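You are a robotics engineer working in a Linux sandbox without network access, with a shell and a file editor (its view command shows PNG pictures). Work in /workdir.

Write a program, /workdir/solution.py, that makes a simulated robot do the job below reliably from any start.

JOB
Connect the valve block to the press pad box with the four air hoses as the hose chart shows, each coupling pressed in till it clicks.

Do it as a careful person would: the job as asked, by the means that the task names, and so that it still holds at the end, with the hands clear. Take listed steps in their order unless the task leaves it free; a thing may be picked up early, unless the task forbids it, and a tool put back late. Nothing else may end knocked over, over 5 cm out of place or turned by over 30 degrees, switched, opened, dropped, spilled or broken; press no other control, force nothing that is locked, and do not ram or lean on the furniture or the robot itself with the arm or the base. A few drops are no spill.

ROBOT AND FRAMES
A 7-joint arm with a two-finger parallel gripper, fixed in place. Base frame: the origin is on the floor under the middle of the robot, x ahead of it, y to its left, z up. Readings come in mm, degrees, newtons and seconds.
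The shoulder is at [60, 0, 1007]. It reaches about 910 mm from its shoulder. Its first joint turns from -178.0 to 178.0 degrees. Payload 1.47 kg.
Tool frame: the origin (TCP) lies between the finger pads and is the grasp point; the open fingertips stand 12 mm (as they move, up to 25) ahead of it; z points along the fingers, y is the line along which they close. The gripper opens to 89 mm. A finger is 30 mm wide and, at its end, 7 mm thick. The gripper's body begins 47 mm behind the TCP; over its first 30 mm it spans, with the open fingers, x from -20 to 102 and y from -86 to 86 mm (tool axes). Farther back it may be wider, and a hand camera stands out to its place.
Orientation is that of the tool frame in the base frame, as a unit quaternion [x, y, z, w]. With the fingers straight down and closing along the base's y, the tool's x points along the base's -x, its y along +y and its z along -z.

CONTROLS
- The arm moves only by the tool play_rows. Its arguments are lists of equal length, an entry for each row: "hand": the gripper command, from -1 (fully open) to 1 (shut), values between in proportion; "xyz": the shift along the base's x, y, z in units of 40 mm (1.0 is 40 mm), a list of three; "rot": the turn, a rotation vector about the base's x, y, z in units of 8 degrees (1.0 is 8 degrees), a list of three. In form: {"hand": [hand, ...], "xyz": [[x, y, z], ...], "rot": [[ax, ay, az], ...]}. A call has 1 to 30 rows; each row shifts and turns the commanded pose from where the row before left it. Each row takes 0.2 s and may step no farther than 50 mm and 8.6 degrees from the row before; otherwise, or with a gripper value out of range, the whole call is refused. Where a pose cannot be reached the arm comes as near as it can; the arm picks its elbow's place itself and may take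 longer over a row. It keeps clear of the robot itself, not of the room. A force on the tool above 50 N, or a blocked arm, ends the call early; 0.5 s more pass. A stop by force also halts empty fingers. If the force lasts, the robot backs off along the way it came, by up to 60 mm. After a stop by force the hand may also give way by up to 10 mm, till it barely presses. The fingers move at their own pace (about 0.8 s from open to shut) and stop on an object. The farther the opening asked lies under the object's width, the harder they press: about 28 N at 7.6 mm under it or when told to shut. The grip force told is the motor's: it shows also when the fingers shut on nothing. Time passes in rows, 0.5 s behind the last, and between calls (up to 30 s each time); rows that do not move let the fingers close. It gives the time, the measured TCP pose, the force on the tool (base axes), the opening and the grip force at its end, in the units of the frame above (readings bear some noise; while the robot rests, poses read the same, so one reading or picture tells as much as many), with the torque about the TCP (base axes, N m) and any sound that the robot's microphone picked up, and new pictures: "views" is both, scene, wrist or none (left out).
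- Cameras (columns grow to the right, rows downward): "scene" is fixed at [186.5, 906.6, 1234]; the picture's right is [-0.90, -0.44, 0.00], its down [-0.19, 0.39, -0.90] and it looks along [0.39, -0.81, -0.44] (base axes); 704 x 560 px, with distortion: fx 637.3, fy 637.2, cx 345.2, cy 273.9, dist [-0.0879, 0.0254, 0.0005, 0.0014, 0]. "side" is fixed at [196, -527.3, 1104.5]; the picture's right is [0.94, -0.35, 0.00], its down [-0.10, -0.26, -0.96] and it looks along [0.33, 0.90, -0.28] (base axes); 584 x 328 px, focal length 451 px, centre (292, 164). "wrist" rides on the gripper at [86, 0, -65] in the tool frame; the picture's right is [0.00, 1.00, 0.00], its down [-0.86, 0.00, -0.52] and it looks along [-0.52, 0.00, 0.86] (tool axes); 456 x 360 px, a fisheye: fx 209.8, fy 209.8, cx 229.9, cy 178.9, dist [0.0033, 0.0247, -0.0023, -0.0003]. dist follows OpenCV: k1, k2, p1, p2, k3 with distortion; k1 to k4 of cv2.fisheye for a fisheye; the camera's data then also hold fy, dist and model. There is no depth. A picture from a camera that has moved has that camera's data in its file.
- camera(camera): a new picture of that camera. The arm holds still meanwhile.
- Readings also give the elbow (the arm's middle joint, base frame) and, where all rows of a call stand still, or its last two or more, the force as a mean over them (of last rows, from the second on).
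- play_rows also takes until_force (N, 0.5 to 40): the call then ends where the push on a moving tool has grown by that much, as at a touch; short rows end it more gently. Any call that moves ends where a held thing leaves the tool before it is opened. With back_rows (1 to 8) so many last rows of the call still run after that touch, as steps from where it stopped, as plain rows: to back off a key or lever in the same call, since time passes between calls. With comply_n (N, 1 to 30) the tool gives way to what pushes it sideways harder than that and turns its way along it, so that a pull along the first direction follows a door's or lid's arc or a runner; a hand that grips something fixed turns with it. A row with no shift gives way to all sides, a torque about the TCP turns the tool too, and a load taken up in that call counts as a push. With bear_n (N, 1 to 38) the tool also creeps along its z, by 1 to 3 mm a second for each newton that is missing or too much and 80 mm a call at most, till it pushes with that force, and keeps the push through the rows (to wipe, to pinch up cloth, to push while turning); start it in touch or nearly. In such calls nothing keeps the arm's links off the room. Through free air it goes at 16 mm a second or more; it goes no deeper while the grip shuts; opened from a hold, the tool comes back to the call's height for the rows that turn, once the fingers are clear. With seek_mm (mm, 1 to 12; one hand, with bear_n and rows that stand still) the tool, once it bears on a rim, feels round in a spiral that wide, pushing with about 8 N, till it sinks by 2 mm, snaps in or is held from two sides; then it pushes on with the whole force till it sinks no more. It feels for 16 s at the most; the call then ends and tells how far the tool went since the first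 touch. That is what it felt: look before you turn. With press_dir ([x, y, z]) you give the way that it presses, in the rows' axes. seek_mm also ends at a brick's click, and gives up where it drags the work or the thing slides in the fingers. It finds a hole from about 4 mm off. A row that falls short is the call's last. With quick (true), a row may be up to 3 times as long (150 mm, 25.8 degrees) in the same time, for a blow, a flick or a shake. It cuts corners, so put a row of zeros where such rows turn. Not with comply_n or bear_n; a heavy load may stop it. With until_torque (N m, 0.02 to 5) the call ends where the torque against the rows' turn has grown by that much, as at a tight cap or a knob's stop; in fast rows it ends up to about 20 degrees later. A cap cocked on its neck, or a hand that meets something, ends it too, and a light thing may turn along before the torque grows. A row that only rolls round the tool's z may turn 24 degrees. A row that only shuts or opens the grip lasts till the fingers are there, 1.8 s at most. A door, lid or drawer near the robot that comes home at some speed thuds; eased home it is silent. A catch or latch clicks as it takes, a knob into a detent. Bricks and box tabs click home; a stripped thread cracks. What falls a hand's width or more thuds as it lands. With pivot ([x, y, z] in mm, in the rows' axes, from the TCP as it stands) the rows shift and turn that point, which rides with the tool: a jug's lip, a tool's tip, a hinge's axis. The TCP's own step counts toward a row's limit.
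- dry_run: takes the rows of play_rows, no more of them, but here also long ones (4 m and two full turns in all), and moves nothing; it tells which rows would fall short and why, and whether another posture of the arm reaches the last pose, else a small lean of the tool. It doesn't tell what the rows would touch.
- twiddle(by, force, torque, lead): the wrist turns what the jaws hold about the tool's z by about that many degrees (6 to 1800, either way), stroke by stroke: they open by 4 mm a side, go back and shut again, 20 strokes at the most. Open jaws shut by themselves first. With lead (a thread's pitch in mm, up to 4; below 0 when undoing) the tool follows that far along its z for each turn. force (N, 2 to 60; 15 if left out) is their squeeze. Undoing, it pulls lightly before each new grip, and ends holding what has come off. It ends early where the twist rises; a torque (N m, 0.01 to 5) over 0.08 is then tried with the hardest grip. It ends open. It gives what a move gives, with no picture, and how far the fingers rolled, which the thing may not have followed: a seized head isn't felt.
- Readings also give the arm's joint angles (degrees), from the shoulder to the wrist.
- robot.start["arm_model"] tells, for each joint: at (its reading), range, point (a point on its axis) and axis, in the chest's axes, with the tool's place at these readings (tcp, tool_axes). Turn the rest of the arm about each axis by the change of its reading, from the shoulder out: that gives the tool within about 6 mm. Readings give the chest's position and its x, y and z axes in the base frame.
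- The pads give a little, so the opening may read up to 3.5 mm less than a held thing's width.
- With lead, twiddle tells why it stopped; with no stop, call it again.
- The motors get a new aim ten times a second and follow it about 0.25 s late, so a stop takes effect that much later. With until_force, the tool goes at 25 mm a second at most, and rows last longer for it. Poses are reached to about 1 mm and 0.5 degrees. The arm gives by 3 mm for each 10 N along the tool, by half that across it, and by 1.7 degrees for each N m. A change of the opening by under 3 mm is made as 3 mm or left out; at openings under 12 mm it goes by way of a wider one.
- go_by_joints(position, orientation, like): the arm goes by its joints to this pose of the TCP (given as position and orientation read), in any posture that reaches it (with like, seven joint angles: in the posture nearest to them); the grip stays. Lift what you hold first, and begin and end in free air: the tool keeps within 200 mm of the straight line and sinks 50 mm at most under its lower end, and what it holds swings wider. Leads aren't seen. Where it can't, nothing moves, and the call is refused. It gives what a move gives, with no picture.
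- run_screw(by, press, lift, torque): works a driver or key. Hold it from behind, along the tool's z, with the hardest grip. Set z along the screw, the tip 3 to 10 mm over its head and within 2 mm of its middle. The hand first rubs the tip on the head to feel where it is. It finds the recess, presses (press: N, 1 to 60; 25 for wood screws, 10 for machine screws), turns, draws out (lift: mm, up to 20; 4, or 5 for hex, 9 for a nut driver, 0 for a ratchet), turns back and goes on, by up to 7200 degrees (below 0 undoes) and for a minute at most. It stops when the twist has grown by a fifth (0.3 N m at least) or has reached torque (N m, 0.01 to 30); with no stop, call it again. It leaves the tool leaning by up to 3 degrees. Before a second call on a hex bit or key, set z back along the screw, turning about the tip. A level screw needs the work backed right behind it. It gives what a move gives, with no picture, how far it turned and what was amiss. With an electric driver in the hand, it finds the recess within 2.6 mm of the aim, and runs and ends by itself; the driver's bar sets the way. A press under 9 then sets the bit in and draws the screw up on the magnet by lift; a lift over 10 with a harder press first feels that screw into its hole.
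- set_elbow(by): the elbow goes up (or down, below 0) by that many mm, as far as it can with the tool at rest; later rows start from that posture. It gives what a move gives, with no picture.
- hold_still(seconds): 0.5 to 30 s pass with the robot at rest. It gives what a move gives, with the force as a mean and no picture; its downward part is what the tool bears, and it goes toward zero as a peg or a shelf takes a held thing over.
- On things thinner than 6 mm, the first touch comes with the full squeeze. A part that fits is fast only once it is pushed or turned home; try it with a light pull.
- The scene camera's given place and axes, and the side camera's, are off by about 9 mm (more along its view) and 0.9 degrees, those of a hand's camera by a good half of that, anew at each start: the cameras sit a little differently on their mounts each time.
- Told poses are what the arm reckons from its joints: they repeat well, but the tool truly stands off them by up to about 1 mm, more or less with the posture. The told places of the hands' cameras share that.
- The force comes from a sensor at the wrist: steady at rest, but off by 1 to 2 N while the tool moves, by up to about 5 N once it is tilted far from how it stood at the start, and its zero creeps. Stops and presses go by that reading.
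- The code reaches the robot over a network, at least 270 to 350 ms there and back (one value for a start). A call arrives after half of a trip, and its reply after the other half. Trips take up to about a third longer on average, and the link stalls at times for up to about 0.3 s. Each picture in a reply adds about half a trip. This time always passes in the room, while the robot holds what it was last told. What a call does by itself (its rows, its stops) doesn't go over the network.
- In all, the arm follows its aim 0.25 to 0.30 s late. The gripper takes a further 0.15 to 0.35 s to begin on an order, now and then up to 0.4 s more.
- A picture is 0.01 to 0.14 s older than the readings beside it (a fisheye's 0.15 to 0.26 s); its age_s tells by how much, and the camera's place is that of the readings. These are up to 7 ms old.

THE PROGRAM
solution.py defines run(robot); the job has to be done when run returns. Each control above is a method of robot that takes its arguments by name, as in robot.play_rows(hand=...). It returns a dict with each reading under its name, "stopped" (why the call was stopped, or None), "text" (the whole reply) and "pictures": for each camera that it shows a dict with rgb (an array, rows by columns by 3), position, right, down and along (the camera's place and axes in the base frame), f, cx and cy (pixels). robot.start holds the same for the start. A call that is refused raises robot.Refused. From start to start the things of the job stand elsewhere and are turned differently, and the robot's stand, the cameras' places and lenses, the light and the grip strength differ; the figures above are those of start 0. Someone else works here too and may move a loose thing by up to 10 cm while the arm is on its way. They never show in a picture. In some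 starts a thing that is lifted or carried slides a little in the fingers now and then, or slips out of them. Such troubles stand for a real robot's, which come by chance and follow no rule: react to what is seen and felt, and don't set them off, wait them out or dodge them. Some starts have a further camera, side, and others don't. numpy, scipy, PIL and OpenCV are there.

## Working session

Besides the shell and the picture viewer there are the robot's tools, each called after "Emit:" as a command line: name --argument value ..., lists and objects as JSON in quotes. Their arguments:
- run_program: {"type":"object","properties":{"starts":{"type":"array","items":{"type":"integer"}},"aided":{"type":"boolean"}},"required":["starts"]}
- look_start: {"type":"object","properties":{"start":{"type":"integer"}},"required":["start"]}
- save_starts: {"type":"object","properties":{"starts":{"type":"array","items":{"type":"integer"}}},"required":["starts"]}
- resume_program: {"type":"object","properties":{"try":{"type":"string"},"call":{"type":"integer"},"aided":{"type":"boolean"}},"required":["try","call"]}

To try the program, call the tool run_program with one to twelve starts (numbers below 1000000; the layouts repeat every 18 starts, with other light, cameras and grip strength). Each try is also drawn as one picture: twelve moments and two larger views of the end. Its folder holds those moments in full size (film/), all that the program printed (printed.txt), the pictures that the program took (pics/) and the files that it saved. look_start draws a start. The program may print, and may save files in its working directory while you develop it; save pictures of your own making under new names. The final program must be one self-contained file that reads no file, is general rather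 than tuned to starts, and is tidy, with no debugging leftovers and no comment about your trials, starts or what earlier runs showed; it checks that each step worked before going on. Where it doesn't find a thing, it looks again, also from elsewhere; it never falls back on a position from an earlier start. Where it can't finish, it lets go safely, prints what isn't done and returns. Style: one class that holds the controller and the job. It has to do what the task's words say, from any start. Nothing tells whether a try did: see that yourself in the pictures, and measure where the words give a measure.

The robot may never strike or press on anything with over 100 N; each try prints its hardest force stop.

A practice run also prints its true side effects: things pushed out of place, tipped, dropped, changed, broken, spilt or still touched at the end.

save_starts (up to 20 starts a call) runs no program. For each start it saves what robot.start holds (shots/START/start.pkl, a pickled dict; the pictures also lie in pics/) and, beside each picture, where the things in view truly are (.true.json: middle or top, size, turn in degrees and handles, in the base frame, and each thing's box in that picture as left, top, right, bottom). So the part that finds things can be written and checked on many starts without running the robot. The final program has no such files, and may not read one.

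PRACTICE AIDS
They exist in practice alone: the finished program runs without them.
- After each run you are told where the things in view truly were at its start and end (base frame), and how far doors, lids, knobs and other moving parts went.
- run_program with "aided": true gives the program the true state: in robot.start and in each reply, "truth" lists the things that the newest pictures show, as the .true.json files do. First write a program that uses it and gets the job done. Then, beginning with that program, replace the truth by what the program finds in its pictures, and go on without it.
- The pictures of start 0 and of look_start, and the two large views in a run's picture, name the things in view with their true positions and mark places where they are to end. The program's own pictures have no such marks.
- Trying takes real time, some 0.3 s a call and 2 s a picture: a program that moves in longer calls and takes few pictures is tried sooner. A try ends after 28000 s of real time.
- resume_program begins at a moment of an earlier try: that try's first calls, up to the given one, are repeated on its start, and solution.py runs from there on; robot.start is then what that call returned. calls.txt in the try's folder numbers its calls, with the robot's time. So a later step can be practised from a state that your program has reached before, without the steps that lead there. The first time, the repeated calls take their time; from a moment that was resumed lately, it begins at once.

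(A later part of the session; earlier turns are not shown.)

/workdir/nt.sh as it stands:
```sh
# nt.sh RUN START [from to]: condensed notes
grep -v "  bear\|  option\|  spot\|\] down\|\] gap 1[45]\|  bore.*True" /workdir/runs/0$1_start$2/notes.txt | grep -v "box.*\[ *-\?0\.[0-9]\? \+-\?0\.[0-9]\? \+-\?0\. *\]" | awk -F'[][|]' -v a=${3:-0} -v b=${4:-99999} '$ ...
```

View /workdir/v/a.png

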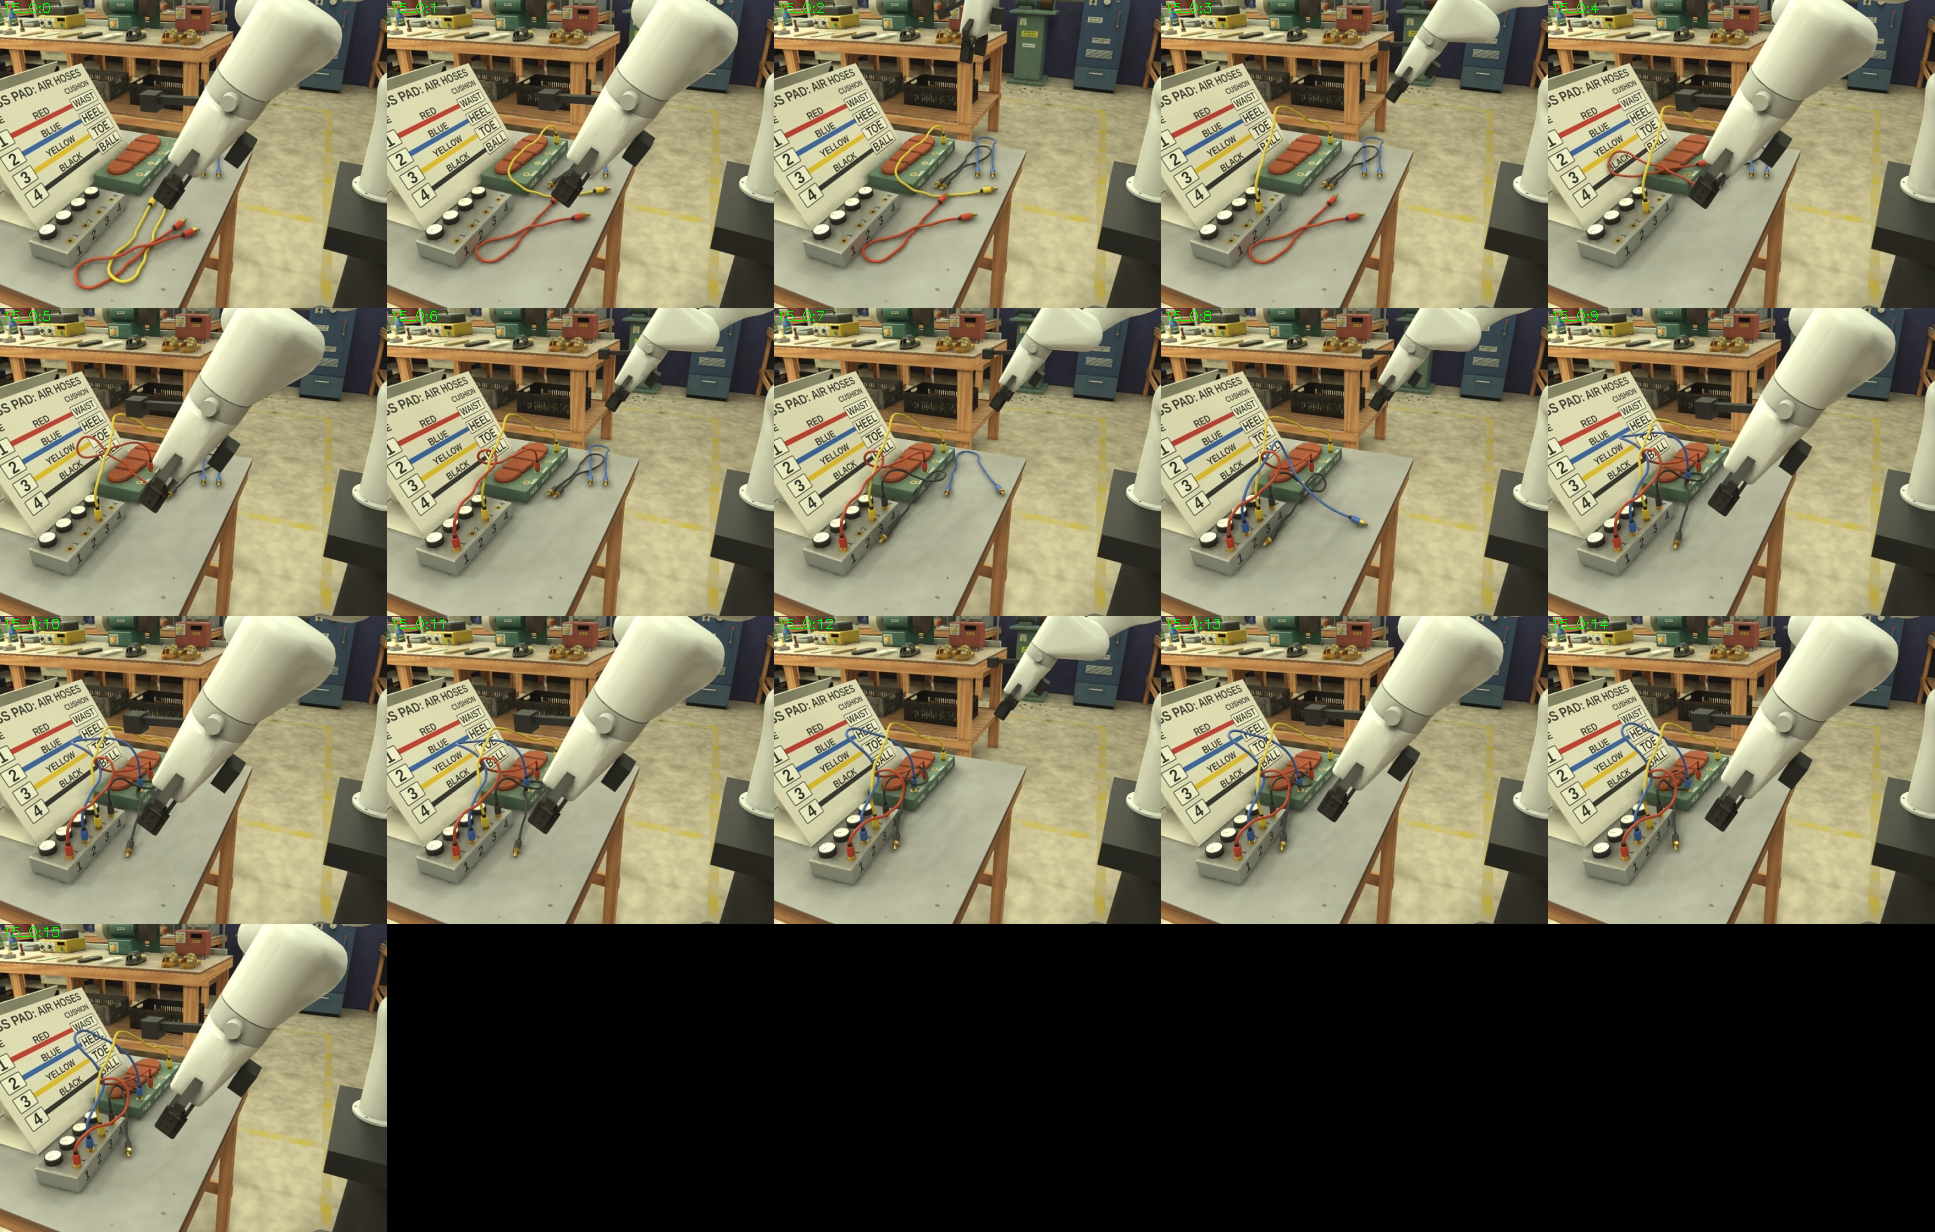

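View /workdir/v/a.png

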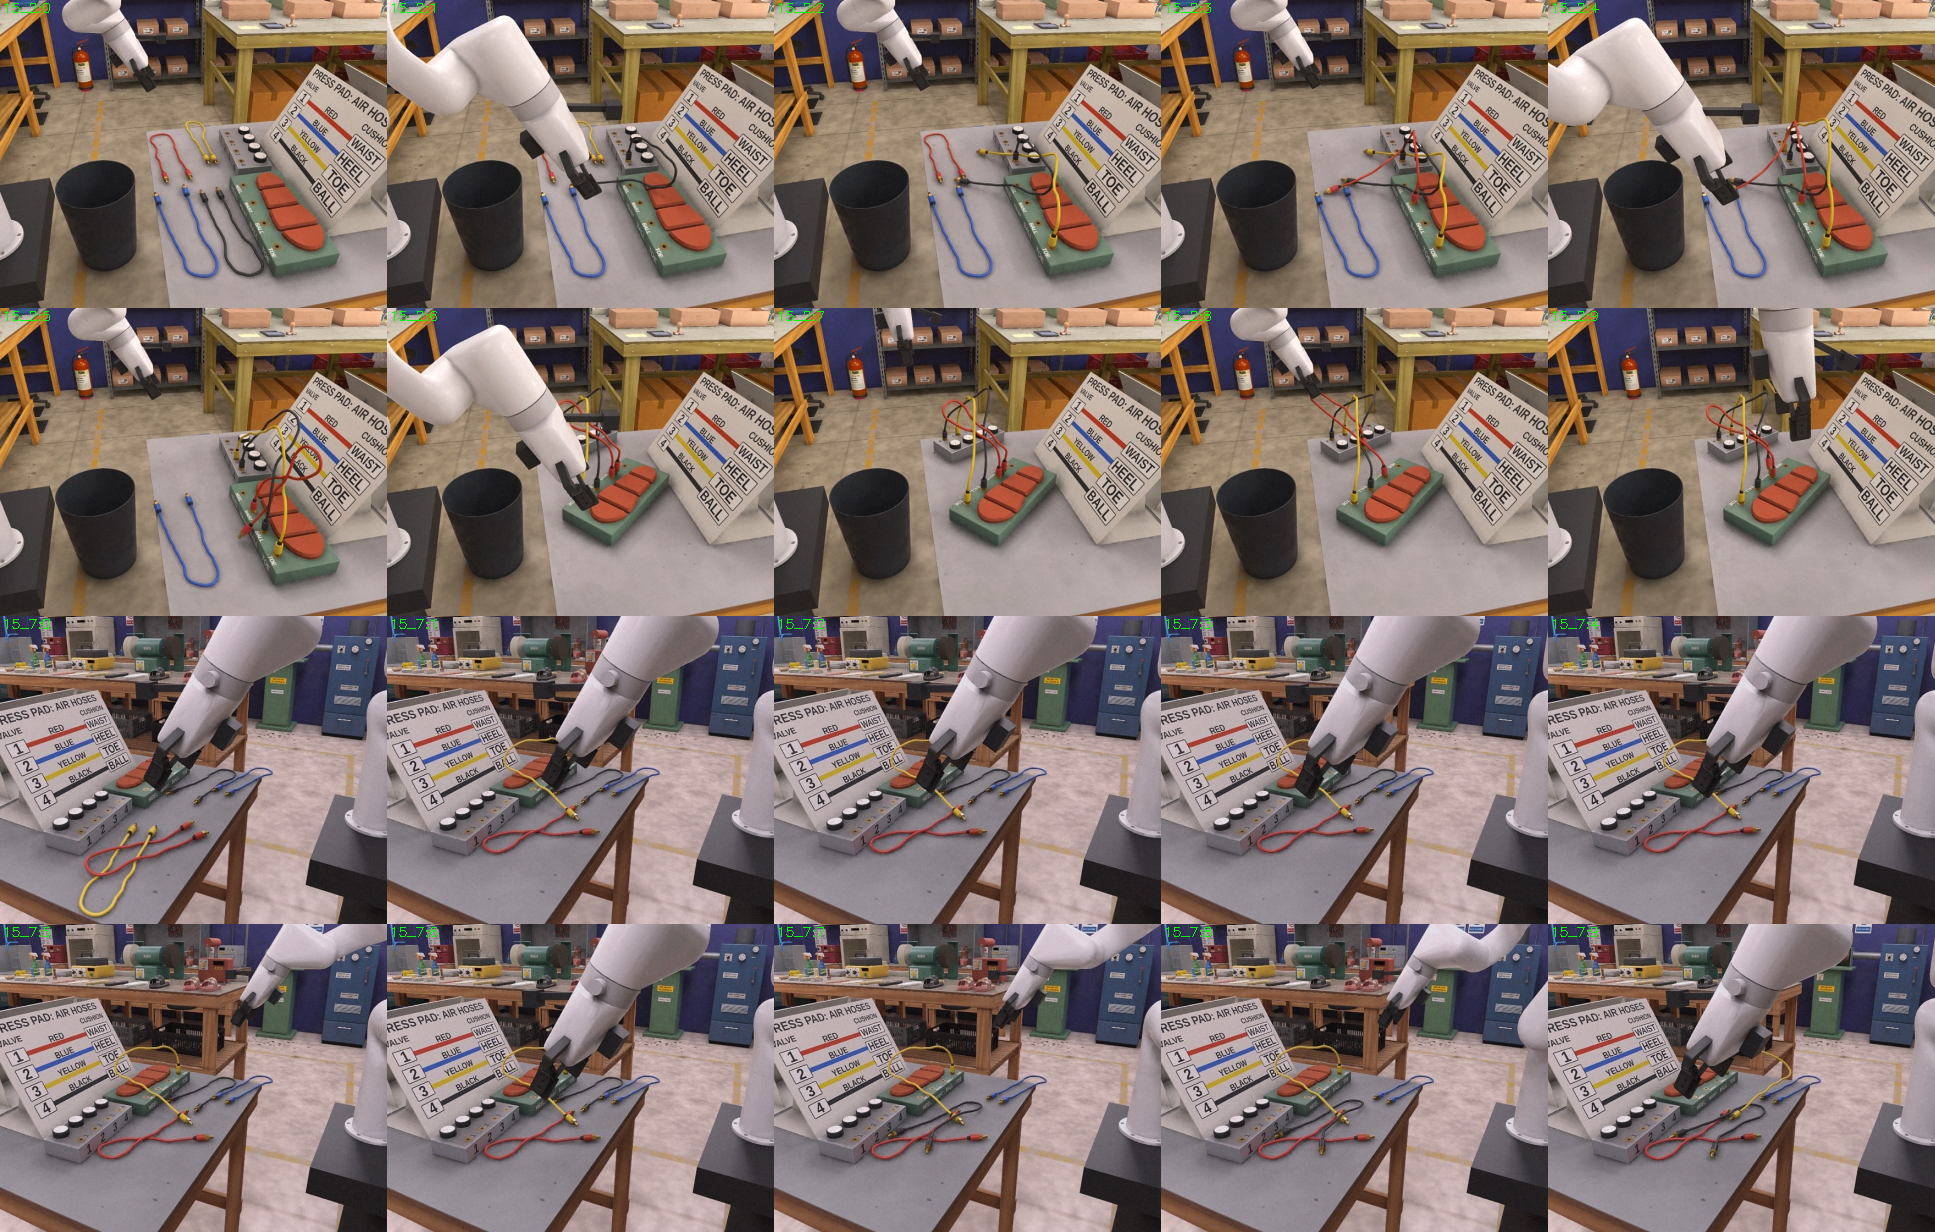

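```bash
cd /workdir && W=100 sh nt.sh 15 7 0 1500 | grep -v " in \[\|hold\|CREEP.*None"
```

```text
[74|10] box HEEL 4 [1 1 1 1] 4.0 [ 1.1 -0. 0. ]
[103|13] pick yellow 0.91 [59.2 96.9 7.6] [ 0.3 -1. 0. ] 158 0 6.7 0.6 0.2 28 -1.7
[180|15] seek [-1. 0.9 5.3] [-0.2 0.1 5.5]
[192|15] bore [-0.1 -0.3 3.9] [-1.2 0. 24.6] 14.8 False
[227|16] RESULT yellow TOE True
[277|23] pick yellow 0.9 [150.8 -0.4 7. ] [-0.9 0.3 -0.2] 158 -8 11 0.1 23.0 20 -0.7
[289|23] wiggled [-1.2 0.5 13.8] [ 0.3 -0.3 5.2]
[293|23] gap 0.0 [ 0.6 -0.7 1. ]
[298|23] RESULT yellow 3 False
[351|30] pick yellow 0.91 [150.8 -0.2 7. ] [-0.9 0.3 -0.2] 158 0 11 0.2 18.8 20 2.7
[363|30] wiggled [-0.1 0.7 10.1] [-1.2 -0.5 5.2]
[368|30] gap 0.0 [ 1. -0.3 3.5]
[373|30] RESULT yellow 3 False
[431|34] wiggled [-1.3 0.2 12.5] [-0.8 -0.5 4.8]
[436|34] gap 0.0 [-0.2 -0.9 0.8]
[441|34] RESULT yellow tug False
[495|41] pick red 0.71 [121.5 -51.2 7.6] [-0.1 -1. 0. ] 158 0 6.7 0.6 23.5 20 0.7
[507|41] wiggled [-0. -0.6 16.5] [ 0.4 -0.6 4.6]
[511|41] gap 0.0 [ 0.1 -0.8 0.3]
[517|41] RESULT red WAIST False
[564|48] pick yellow 0.92 [144.5 -16.3 6.5] [-0.9 0.2 -0.2] 158 -8 8.5 0.2 15.1 20 -1.3
[577|48] wiggled [-0.1 0.6 12.1] [-0.5 -0.2 4.7]
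[582|48] gap 0.0 [ 0.8 -0.7 1.4]
[587|48] RESULT yellow 3 False
[639|55] pick black 0.81 [133.1 -81.9 7.8] [-0.1 1. 0. ] 158 0 6.7 0.6 0.0 28 -1.7
[705|57] bore [-0.6 -0.3 3.4] [-1.1 -0.2 23.3] 14.8 False
[710|57] HELD BACK [ 1.5 -0.2 5.7] [-0.6 -0.9 1.6] r 3: F
[716|57] bore [-2.2 -0.7 -6.2] [0.1 0. 0.1] 10.3 False
[728|58] RESULT black 4 True
[731|58] HEARD thud
[747|62] SEAT 4 False 0.24 [-0.5 0.9 -2. ] True
[776|65] pick black 0.56 [118. -20.1 15.9] [ 0.1 -1. -0.1] 158 0 11 0.3 16.5 20 2.7
[789|65] gap 5.3 [-0.1 -0.8 0.8]
[794|65] RESULT black BALL False
[853|69] wiggled [ 0.6 -0.8 10.6] [-0.4 -0.8 5.4]
[857|69] gap 5.3 [ 0. -1. 1.3]
[879|69] RESULT yellow tug True
[931|76] pick yellow 0.89 [124.4 -29.4 7.4] [ 0.1 1. -0. ] 158 0 6.7 0.7 14.0 28 6.7
[1004|79] STOPPED r 8: it sank and bears again, or is held from two sides; the commanded pose is now
[1005|79] seek [ 0.7 -1.5 5.9] [-2. -0.5 5.2]
[1017|79] bore [-0.1 0.6 4.4] [-0.2 0.6 22.8] 14.8 False
[1066|80] RESULT yellow 3 True
[1110|87] pick black 0.62 [ 45.7 113.7 7.4] [ 0.4 0.9 -0. ] 158 0 6.7 0.8 14.6 20 1.3
[1138|87] CREEP [ 5.9 -1.1 3.2 6.3 31.5 -14.1 -64. ] [ 3.5 1. -1. ] r 9: F
[1143|87] HELD BACK [-1.4 -0.4 39.6] [ 2.5 -0.3 -1.6] r 4: F
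[1144|87] HELD BACK [-8.4 -0.7 0.3] [ 2.2 -0.7 -1.2] r 1: F
[1147|87] CREEP [ -15.2 -6.8 32.8 -6. 110. -12.7 -134.4] [ 2.4 -0.3 -3.6] r 4: F
[1150|87] HELD BACK [-1. -0.8 91.2] [ 2.3 -0.4 -2.2] r 3: F
[1152|87] HELD BACK [-17.3 -0.4 1.1] [ 2.9 -0.1 -2.9] r 2: F
[1153|87] CREEP [-91.3 -34. 97.2 0.2 59.9 17.7 -77.2] [ 3. 0.7 -3.4] r 3: F
[1162|87] put down 14.8
[1164|87] HELD BACK [-1.6 -0.1 2.3] [ 1.9 -0.5 -2.1] r 2: F
[1166|87] CREEP [-18.3 -4.3 23.9 -8.1 -6. 33.2 2.1] [ 3.3 -0.7 -2.8] r 3: F
[1171|87] HELD BACK [ 1.2 -0.1 -7.7] [ 0.4 -1.4 1.7] r 8: F
[1176|87] HELD BACK [-5.9 -2. 9.8] [ 2.9 -1.2 1. ] r 5: F
[1176|87] RESULT black 4 False
[1183|87] HEARD thud, thud
[1184|87] HEARD thud, thud
[1196|91] box 1 5 [0 0 0 1] 0.9 [ -6.3 -20.9 0. ]
[1196|91] box HEEL 3 [1 0 0 0] 0.8 [-21.7 24.2 0. ]
[1196|91] SEAT TOE True 0.35 [223.5 73.9 45.2] False
[1196|91] SEAT 3 True 0.01 [3. 6.1 4. ] False
[1218|95] SEAT TOE True 0.16 [ 7.5 -2. -41.9] False
[1218|95] SEAT 3 True 0.27 [ 16.2 201.7 63.3] False
[1240|98] pick blue 0.81 [ 176.5 -171.1 7.7] [-0. 1. 0.] 158 0 6.7 0.6 22.1 20 -2.7
[1276|98] CREEP [ 51.3 14.1 -30.1 16.9 48.7 -65.9 -46.7] [ 1.2 -3.6 -1.5] r 3: F
[1283|98] CREEP [ 45.2 10.6 -21.2 -4.2 112.6 -70.4 -115.4] [ 1.1 -3. -1.9] r 2: F
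[1287|98] HELD BACK [ 0.2 1.4 51.4] [ 1. -3.4 -2. ] r 4: F
[1290|98] CREEP [ 33.6 7.7 -10.3 -14.9 127.9 -81.4 -136.5] [ 1.2 -4.2 -2.3] r 2: F
[1292|98] put down 14.8
[1294|98] HELD BACK [-0.6 1.5 5.4] [ 0.8 -2.9 -2. ] r 2: F
[1303|98] HELD BACK [ 0.6 -0.6 -5.8] [ 0.2 -1.6 0.1] r 11: F
[1308|98] RESULT blue 2 False
[1342|102] box HEEL 3 [1 0 0 0] 1.0 [-1. 0.4 0. ]
[1342|102] SEAT TOE True 0.35 [255.1 193.5 64.3] False
[1342|102] SEAT 3 True 0.01 [5.7 6.1 3. ] False
[1376|106] SEAT TOE True 0.16 [ 24.6 42.2 -34. ] False
[1376|106] SEAT 3 True 0.17 [20.5 38.3 18.1] False
[1406|109] pick blue 0.82 [127.4 54.8 8.9] [-0.6 0.6 -0.5] 158 8 11 0.3 0.0 28 -1.7
[1431|109] CREEP [ 51.9 3.5 -36.9 19.8 56.8 -60.6 -91.4] [ 0.7 -3. -1.1] r 5: F
[1437|109] HELD BACK [-0.9 1.6 4.1] [ 0.6 -3.7 -2.1] r 7: F
[1441|109] CREEP [ 51. 5.9 -33. 2.3 123.6 -73.5 -160.5] [ 1. -4.4 -2.1] r 2: F
[1445|109] HELD BACK [-1.3 2.8 77.2] [ 1.2 -4.3 -2.2] r 3: F
[1448|109] CREEP [ 38.6 0.7 -21.4 -9.3 138.5 -82.2 -182.1] [ 1. -4.6 -2.5] r 1: F
[1449|109] put down 14.8
[1451|109] HELD BACK [-0.9 3.4 5.4] [ 0.9 -4.2 -2.3] r 2: F
[1460|109] HELD BACK [ 0.8 -3.5 -5.9] [-0.3 -1.7 0.6] r 9: F
[1466|109] RESULT blue 2 False
[1493|113] SEAT TOE True 0.35 [214.5 199.3 80.8] False
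[1493|113] SEAT 3 True 0.01 [ 1.6 13.1 12.4] False
```

```bash
cd /workdir && W=100 sh nt.sh 15 3 | grep -v "CREEP.*None" | awk '/HELD|CREEP/{n++; if(n>2) next} !/HELD|CREEP/{n=0} {print}'; echo; W=100 sh nt.sh 15 5 | grep -v "CREEP.*None" | awk '/HELD|CREEP/{n++; if(n>2) next} !/HELD|CREEP/{n=0} {print}'
```

```text
[95|14] pick yellow 0.86 [51.1 64.3 8.2] [ 0.3 -0.9 0. ] 158 0 6.7 0.6 1.7 24 0.0
[141|15] hold 0.4 -1.0 -1.2 -0.54
[156|16] in [-0. 0.3 8.2] [0.7 0.7 5.3]
[168|16] bore [-0.3 0.2 2.4] [-1.8 0.1 23.9] 15.9 False
[204|17] RESULT yellow TOE True
[275|28] pick red 0.79 [241.8 -20.2 8.1] [-1. -0. 0.] 158 0 6.7 0.6 22.7 20 -2.2
[316|28] HEARD thud
[327|28] refused [ 67.8 48.3 12.3 76.1 112.9 -40.5 -89.9]
[344|31] hold 1.3 1.0 -1.09 -0.64
[359|32] in [-0.2 -0.3 11.5] [-0.6 -0.2 5.9]
[377|32] seek [-1.5 -3.2 5.6] [3.3 4.3 5.6]
[389|32] bore [-0.1 0.9 4.9] [ 1.2 3.5 23.1] 15.9 False
[397|32] HELD BACK [ 2.9 2. 13.1] [ 0.5 0.1 -0.2] r 3: F
[409|32] bore [-0.9 0.3 -3.5] [-1.4 -1. 20.2] 15.1 False
[422|33] RESULT red 1 True
[466|37] HELD BACK [1.2 0.7 9.8] [-0.1 0.1 -0.9] r 3: F
[468|37] STOPPED r 2: the held thing left the tool; the commanded pose is now the measured one
[483|37] bore [-4.2 -2.4 -5.7] [-6.4 -5.3 23. ] 12.4 False
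[487|37] STOPPED r 2: the held thing left the tool; the commanded pose is now the measured one
[564|46] not there None
[564|46] RESULT yellow 3 False
[625|54] not there None
[625|54] RESULT yellow 3 False
[702|62] gap 5.1 [ 0.3 0.2 -0.2]
[722|62] RESULT red tug True
[770|70] SEAT 1 False 0.57 [-5.9 -5.8 3.2] False
[782|70] not there None
[782|70] RESULT yellow 3 False
[830|77] pick red 0.66 [ 1.9 224.4 43.4] [-0.2 -0. -1. ] 158 0 11 0.8 4.5 20 0.0
[845|77] HELD BACK [-0.1 0. 14.7] [0.4 0.3 0. ] r 1: F
[846|77] HELD BACK [-23.6 -3.5 17.7] [ 0.1 0.1 -0.1] r 1: F
[865|77] put down 15.9
[868|77] CREEP [ -1.9 -22.1 3.6 23. 49.8 2.2 -39.4] [-2. -2.5 1.3] r 1: F
[869|77] HELD BACK [ 0. 0.1 -39.9] [-1.5 -2.2 0.9] r 1: F
[875|77] RESULT red WAIST False
[893|81] box 1 3 [0 1 1 1] 3.0 [-1. -0.9 0. ]
[920|84] pick black 0.79 [ 94.6 -132.2 8.3] [-0.1 1. 0. ] 158 0 6.7 0.7 0.0 28 0.0
[964|85] hold 0.7 -1.0 -1.17 -0.66
[978|86] in [0.2 0.2 8.6] [1.5 1.5 4.3]
[990|86] bore [-0.8 -0.3 3. ] [-1.5 -0.9 24.1] 15.7 False
[1027|87] RESULT black 4 True
[1088|94] pick black 0.62 [ 182.2 -118.8 11.2] [-0.9 -0.4 -0.1] 158 -8 11 0.1 18.9 20 0.0
[1101|94] wiggled [-1.1 0.4 6.3] [ 1.3 -0.6 5. ]
[1131|95] hold -0.8 11.0 -1.82 -1.22
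[1146|96] in [ 1.1 0.2 11.6] [1.6 0.7 3.7]
[1155|96] STOPPED r 8: the held thing left the tool; the commanded pose is now the measured one
[1156|96] seek [-5.5 4.4 0.6] [ 0.1 -0.1 0.3]
[1156|96] bore [0. 0. 0.6] [ 0.1 -0.1 0.3] 0.0 False
[1168|96] bore [-2.3 -0.7 -5.8] [-0.1 0.2 0.1] 10.8 False
[1180|97] RESULT black BALL True
[1200|101] box HEEL 4 [1 1 1 0] 3.0 [-1.1 -1.4 0. ]
[1200|101] SEAT BALL False 0.28 [-1.4 6.2 -0.6] True
[1236|101] gap 5.1 [ 0.2 0.3 -0.1]
[1266|101] RESULT black tug True
[1313|108] pick black 0.67 [169.9 -94.6 15. ] [-1. -0.2 -0.2] 158 0 11 0.0 29.9 20 2.2
[1351|109] hold 0.7 6.0 -1.65 -1.03
[1365|110] in [0.9 0.4 8.7] [1.6 2. 4.8]
[1377|110] bore [0.5 0.2 3.3] [ 4.7 2.2 21.8] 15.7 False
[1424|111] RESULT black BALL True
[1510|115] RESULT yellow tug True
[1514|115] HEARD thud
[1558|119] refused [119.9 42.5 -58.7 107.8 41.3 1.1 4.9]
[1577|119] refused [119.9 42.5 -58.7 107.8 41.3 1.1 4.9]
[1592|122] pick red 0.64 [ 4. 222.6 44.1] [-0.2 -0.1 -1. ] 158 345 11 0.9 3.5 20 -0.5
[1609|122] HELD BACK [ 0.2 0. 12.2] [ 0.3 -1. 2.2] r 1: F
[1610|122] HELD BACK [-20.4 -9.5 17. ] [-1.2 -1.6 1.8] r 1: F
[1647|124] box HEEL 2 [1 1 0 0] 3.8 [-1. -0.1 0. ]
[1647|124] hold -2.9 -2.0 -1.62 -1.14
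[1664|125] in [-1.1 -0.1 9.5] [-1.7 -1.2 5.1]
[1677|125] bore [-1.1 -0.1 9.4] [-4.4 -1.4 24.4] 15.9 False
[1692|125] bore [-1.6 -1.6 -5.9] [-0.2 0.1 0.2] 10.5 False
[1705|126] RESULT red WAIST True
[1737|130] box 1 3 [1 1 1 0] 3.8 [-1.1 -0.3 0. ]
[1737|130] SEAT WAIST False 0.41 [5. 7.5 4.9] False
[1764|133] pick red 0.66 [ 7.6 -111.3 49.2] [-0.8 -0.4 -0.4] 158 0 8.5 0.0 8.3 20 1.6
[1803|134] hold -0.8 1.0 -1.44 -0.72
[1820|135] in [-0.6 -0.1 8.3] [0.7 1.4 4. ]
[1833|135] bore [ 0.3 -0.5 2.2] [ 0.9 0.1 23.2] 15.9 False
[1863|135] STOPPED r 2: the held thing left the tool; the commanded pose is now the measured one
[1867|135] bore [ -7.1 -3.9 -20.1] [-1.8 -1.4 0.4] 14.0 False
[1880|136] RESULT red WAIST True

[107|13] pick yellow 0.85 [73.4 57.4 8. ] [-0.4 -0.9 0. ] 158 0 6.7 0.5 0.0 28 0.0
[153|14] hold 0.1 -2.0 -1.44 -0.7
[167|15] in [ 0.1 -0.6 8.6] [0.2 0.1 6.2]
[193|16] RESULT yellow TOE True
[243|23] pick yellow 0.81 [142.2 -40.2 5.4] [-0.7 0.6 -0.3] 158 0 11 0.0 24.9 28 -6.3
[284|24] hold 0.7 -2.0 -1.28 -0.68
[299|25] in [ 0.8 -0.3 7.8] [0.9 0. 5.6]
[311|25] bore [ 0.3 -0.1 2.5] [ 2.7 1.2 23.8] 15.6 False
[345|26] RESULT yellow 3 True
[402|33] pick black 0.7 [ 110.9 -155.9 8.2] [0.1 1. 0. ] 158 0 6.7 0.7 0.0 28 0.0
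[449|34] hold 0.4 2.0 -1.53 -0.91
[463|35] in [-0.1 -0.1 8.5] [0.7 0. 4.3]
[488|36] RESULT black 4 True
[542|43] pick blue 0.62 [161.5 -42. 8. ] [-0.3 0.9 0. ] 158 0 6.7 0.6 52.0 20 -2.3
[555|43] wiggled [ 0.9 1. 11.6] [ 0.1 -0.3 5.4]
[559|43] gap 0.0 [0. 0.2 1.1]
[564|43] RESULT blue 2 False
[576|44] refused [ -67.8 -63.4 49.8 145.6 -120.5 -63.1 144.5]
[625|50] pick blue 0.72 [200.8 -68.3 7.9] [-0.4 0.9 0. ] 158 0 6.7 0.6 31.0 28 6.3
[661|50] refused [ 70.7 29.2 -21.9 112.9 112.4 -23.7 -69.7]
[666|51] hold -0.2 1.0 -1.32 -0.73
[680|52] in [ 0. -0. 8.9] [0.3 0.3 5.4]
[692|52] bore [-0.2 -0.1 3.2] [-0.3 0.5 23.1] 15.6 False
[730|53] RESULT blue 2 True
[759|57] box 1 2 [1 0 0 0] 3.9 [-1.3 0.5 0. ]
[789|60] pick red 0.79 [158.5 47.6 8. ] [ 0.1 -1. 0. ] 158 0 6.7 0.5 0.1 28 0.0
[830|61] hold -0.2 -1.0 -1.36 -0.77
[845|62] in [-0.3 -0. 7.9] [ 1.5 -0.1 5.2]
[857|62] bore [ 0.1 -0.1 2.5] [ 1.3 -0.1 22.6] 15.6 False
[888|63] RESULT red WAIST True
[940|71] box 1 1 [1 0 0 0] 2.2 [ 2.1 -0.3 0. ]
[940|71] SEAT TOE True 0.54 [ 1.2 -0.4 -0.6] False
[940|71] SEAT 3 True 0.49 [ 1.3 1.4 -1.5] False
[940|71] SEAT 4 True 0.33 [ 0.5 -2.5 4.7] False
[940|71] SEAT 2 True 0.33 [-2.5 0.6 -0.3] False
[965|74] not there 0.47970146209036063
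[965|74] RESULT black BALL False
[996|78] box 1 2 [1 0 0 0] 3.8 [-1.9 0.6 0. ]
[1023|82] box 1 1 [1 0 0 0] 2.7 [ 1.8 -0.3 0. ]
[1023|82] SEAT 3 True 0.53 [-2.5 0.7 0.5] False
[1023|82] SEAT 4 True 0.41 [-0.1 -1. 0.2] False
[1023|82] SEAT 2 True 0.35 [ 2.5 2. -7.9] False
[1023|82] SEAT WAIST True 0.46 [-1.2 1.8 -1.7] False
[1067|85] pick red 0.76 [196.8 -17.4 6.1] [-1. -0. -0.2] 158 0 11 0.0 1.1 28 0.0
[1106|85] refused [ 52.7 35.7 1.4 98.4 110.8 -35. -75. ]
[1111|86] hold 0.1 0.0 -1.54 -0.86
[1125|87] in [ 0.7 -0.1 8.5] [0.9 0.6 5. ]
[1137|87] bore [ 0.1 -0.4 3.1] [ 4.1 1.1 22.8] 15.6 False
[1144|87] HELD BACK [ 0.8 -0.4 5.3] [ 0.3 0. -0.3] r 3: F
[1178|88] RESULT red 1 True
[1199|91] refused [ -77.1 -36.4 36.2 145.6 -130.5 -48.7 120.4]
[1258|95] pick blue 0.55 [119.6 6.8 5.2] [-0.9 0.3 -0.4] 158 -8 11 0.3 32.2 28 -6.3
[1270|95] wiggled [-1.4 0.7 14. ] [ 1.4 -0.4 4. ]
[1274|95] gap 0.0 [-0.5 0. 0.5]
[1279|95] RESULT blue HEEL False
[1333|102] pick black 0.71 [127.3 -11.6 7.3] [-0.9 0.1 -0.4] 158 15 11 0.2 21.1 28 6.3
[1345|102] wiggled [-0.2 0.9 13.2] [0.3 0.8 4.2]
[1349|102] gap 0.0 [-0.8 0.1 1.5]
[1354|102] RESULT black BALL False
[1407|109] pick blue 0.6 [115.3 6.3 6.7] [-0.9 0.3 -0.4] 158 -8 11 0.2 27.9 28 -6.3
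[1419|109] wiggled [-0.8 0.4 10.5] [ 0. -0.1 4.5]
[1423|109] gap 0.0 [-0.5 0.1 1.3]
[1428|109] RESULT blue HEEL False
[1485|116] pick black 0.6 [96.2 10. 5.9] [-0.9 -0. -0.3] 158 330 8.5 0.2 9.9 20 -1.1
[1513|116] CREEP [-15.8 -7.2 16.3 4.3 -17.3 -3.1 17.2] [ 0.5 1.4 -2.7] r 7: F
[1517|116] HELD BACK [ 0.9 0.3 49.1] [-0.1 0.1 -2.7] r 3: F
[1529|116] put down 15.6
[1532|116] HELD BACK [0.4 0.4 3.9] [ 0.1 -0.3 -2.5] r 2: F
[1534|116] CREEP [-12.5 -10. 17.5 15. -19.4 -17.6 19.3] [ 0.6 0.1 -2.8] r 4: F
[1544|116] RESULT black BALL False
[1605|123] pick black 0.76 [114.2 -53.4 8.1] [-0.9 0. -0.4] 158 345 11 0.2 1.4 24 -2.1
[1644|124] hold 0.7 5.0 -1.65 -1.01
[1660|125] in [-1.1 -0.3 9.7] [-0.1 -0.3 5.3]
[1674|125] bore [-1.1 -0.2 4.3] [-2.1 0.4 22.6] 15.6 False
[1680|125] HELD BACK [ 0.6 -0.1 1.7] [-0.1 0.5 -2.1] r 3: F
[1713|126] RESULT black BALL True
[1770|133] pick blue 0.64 [ 58.7 -111. 8. ] [-0.8 -0.1 -0.6] 158 15 6.7 1.0 0.9 28 0.0
[1792|133] HELD BACK [1.5 0.4 3.4] [-0.4 0.7 -3.6] r 2: F
[1803|133] refused [ 80.3 0.9 -51.7 162.1 41.9 -29.2 -16. ]
[1808|134] hold 0.1 0.0 -1.42 -0.82
[1824|135] in [ 0.5 -0.4 8.9] [ 1.1 -1. 5.4]
[1837|135] bore [-0.5 0.1 3.6] [-1.6 -0.6 22.8] 15.6 False
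[1878|136] RESULT blue HEEL True
```

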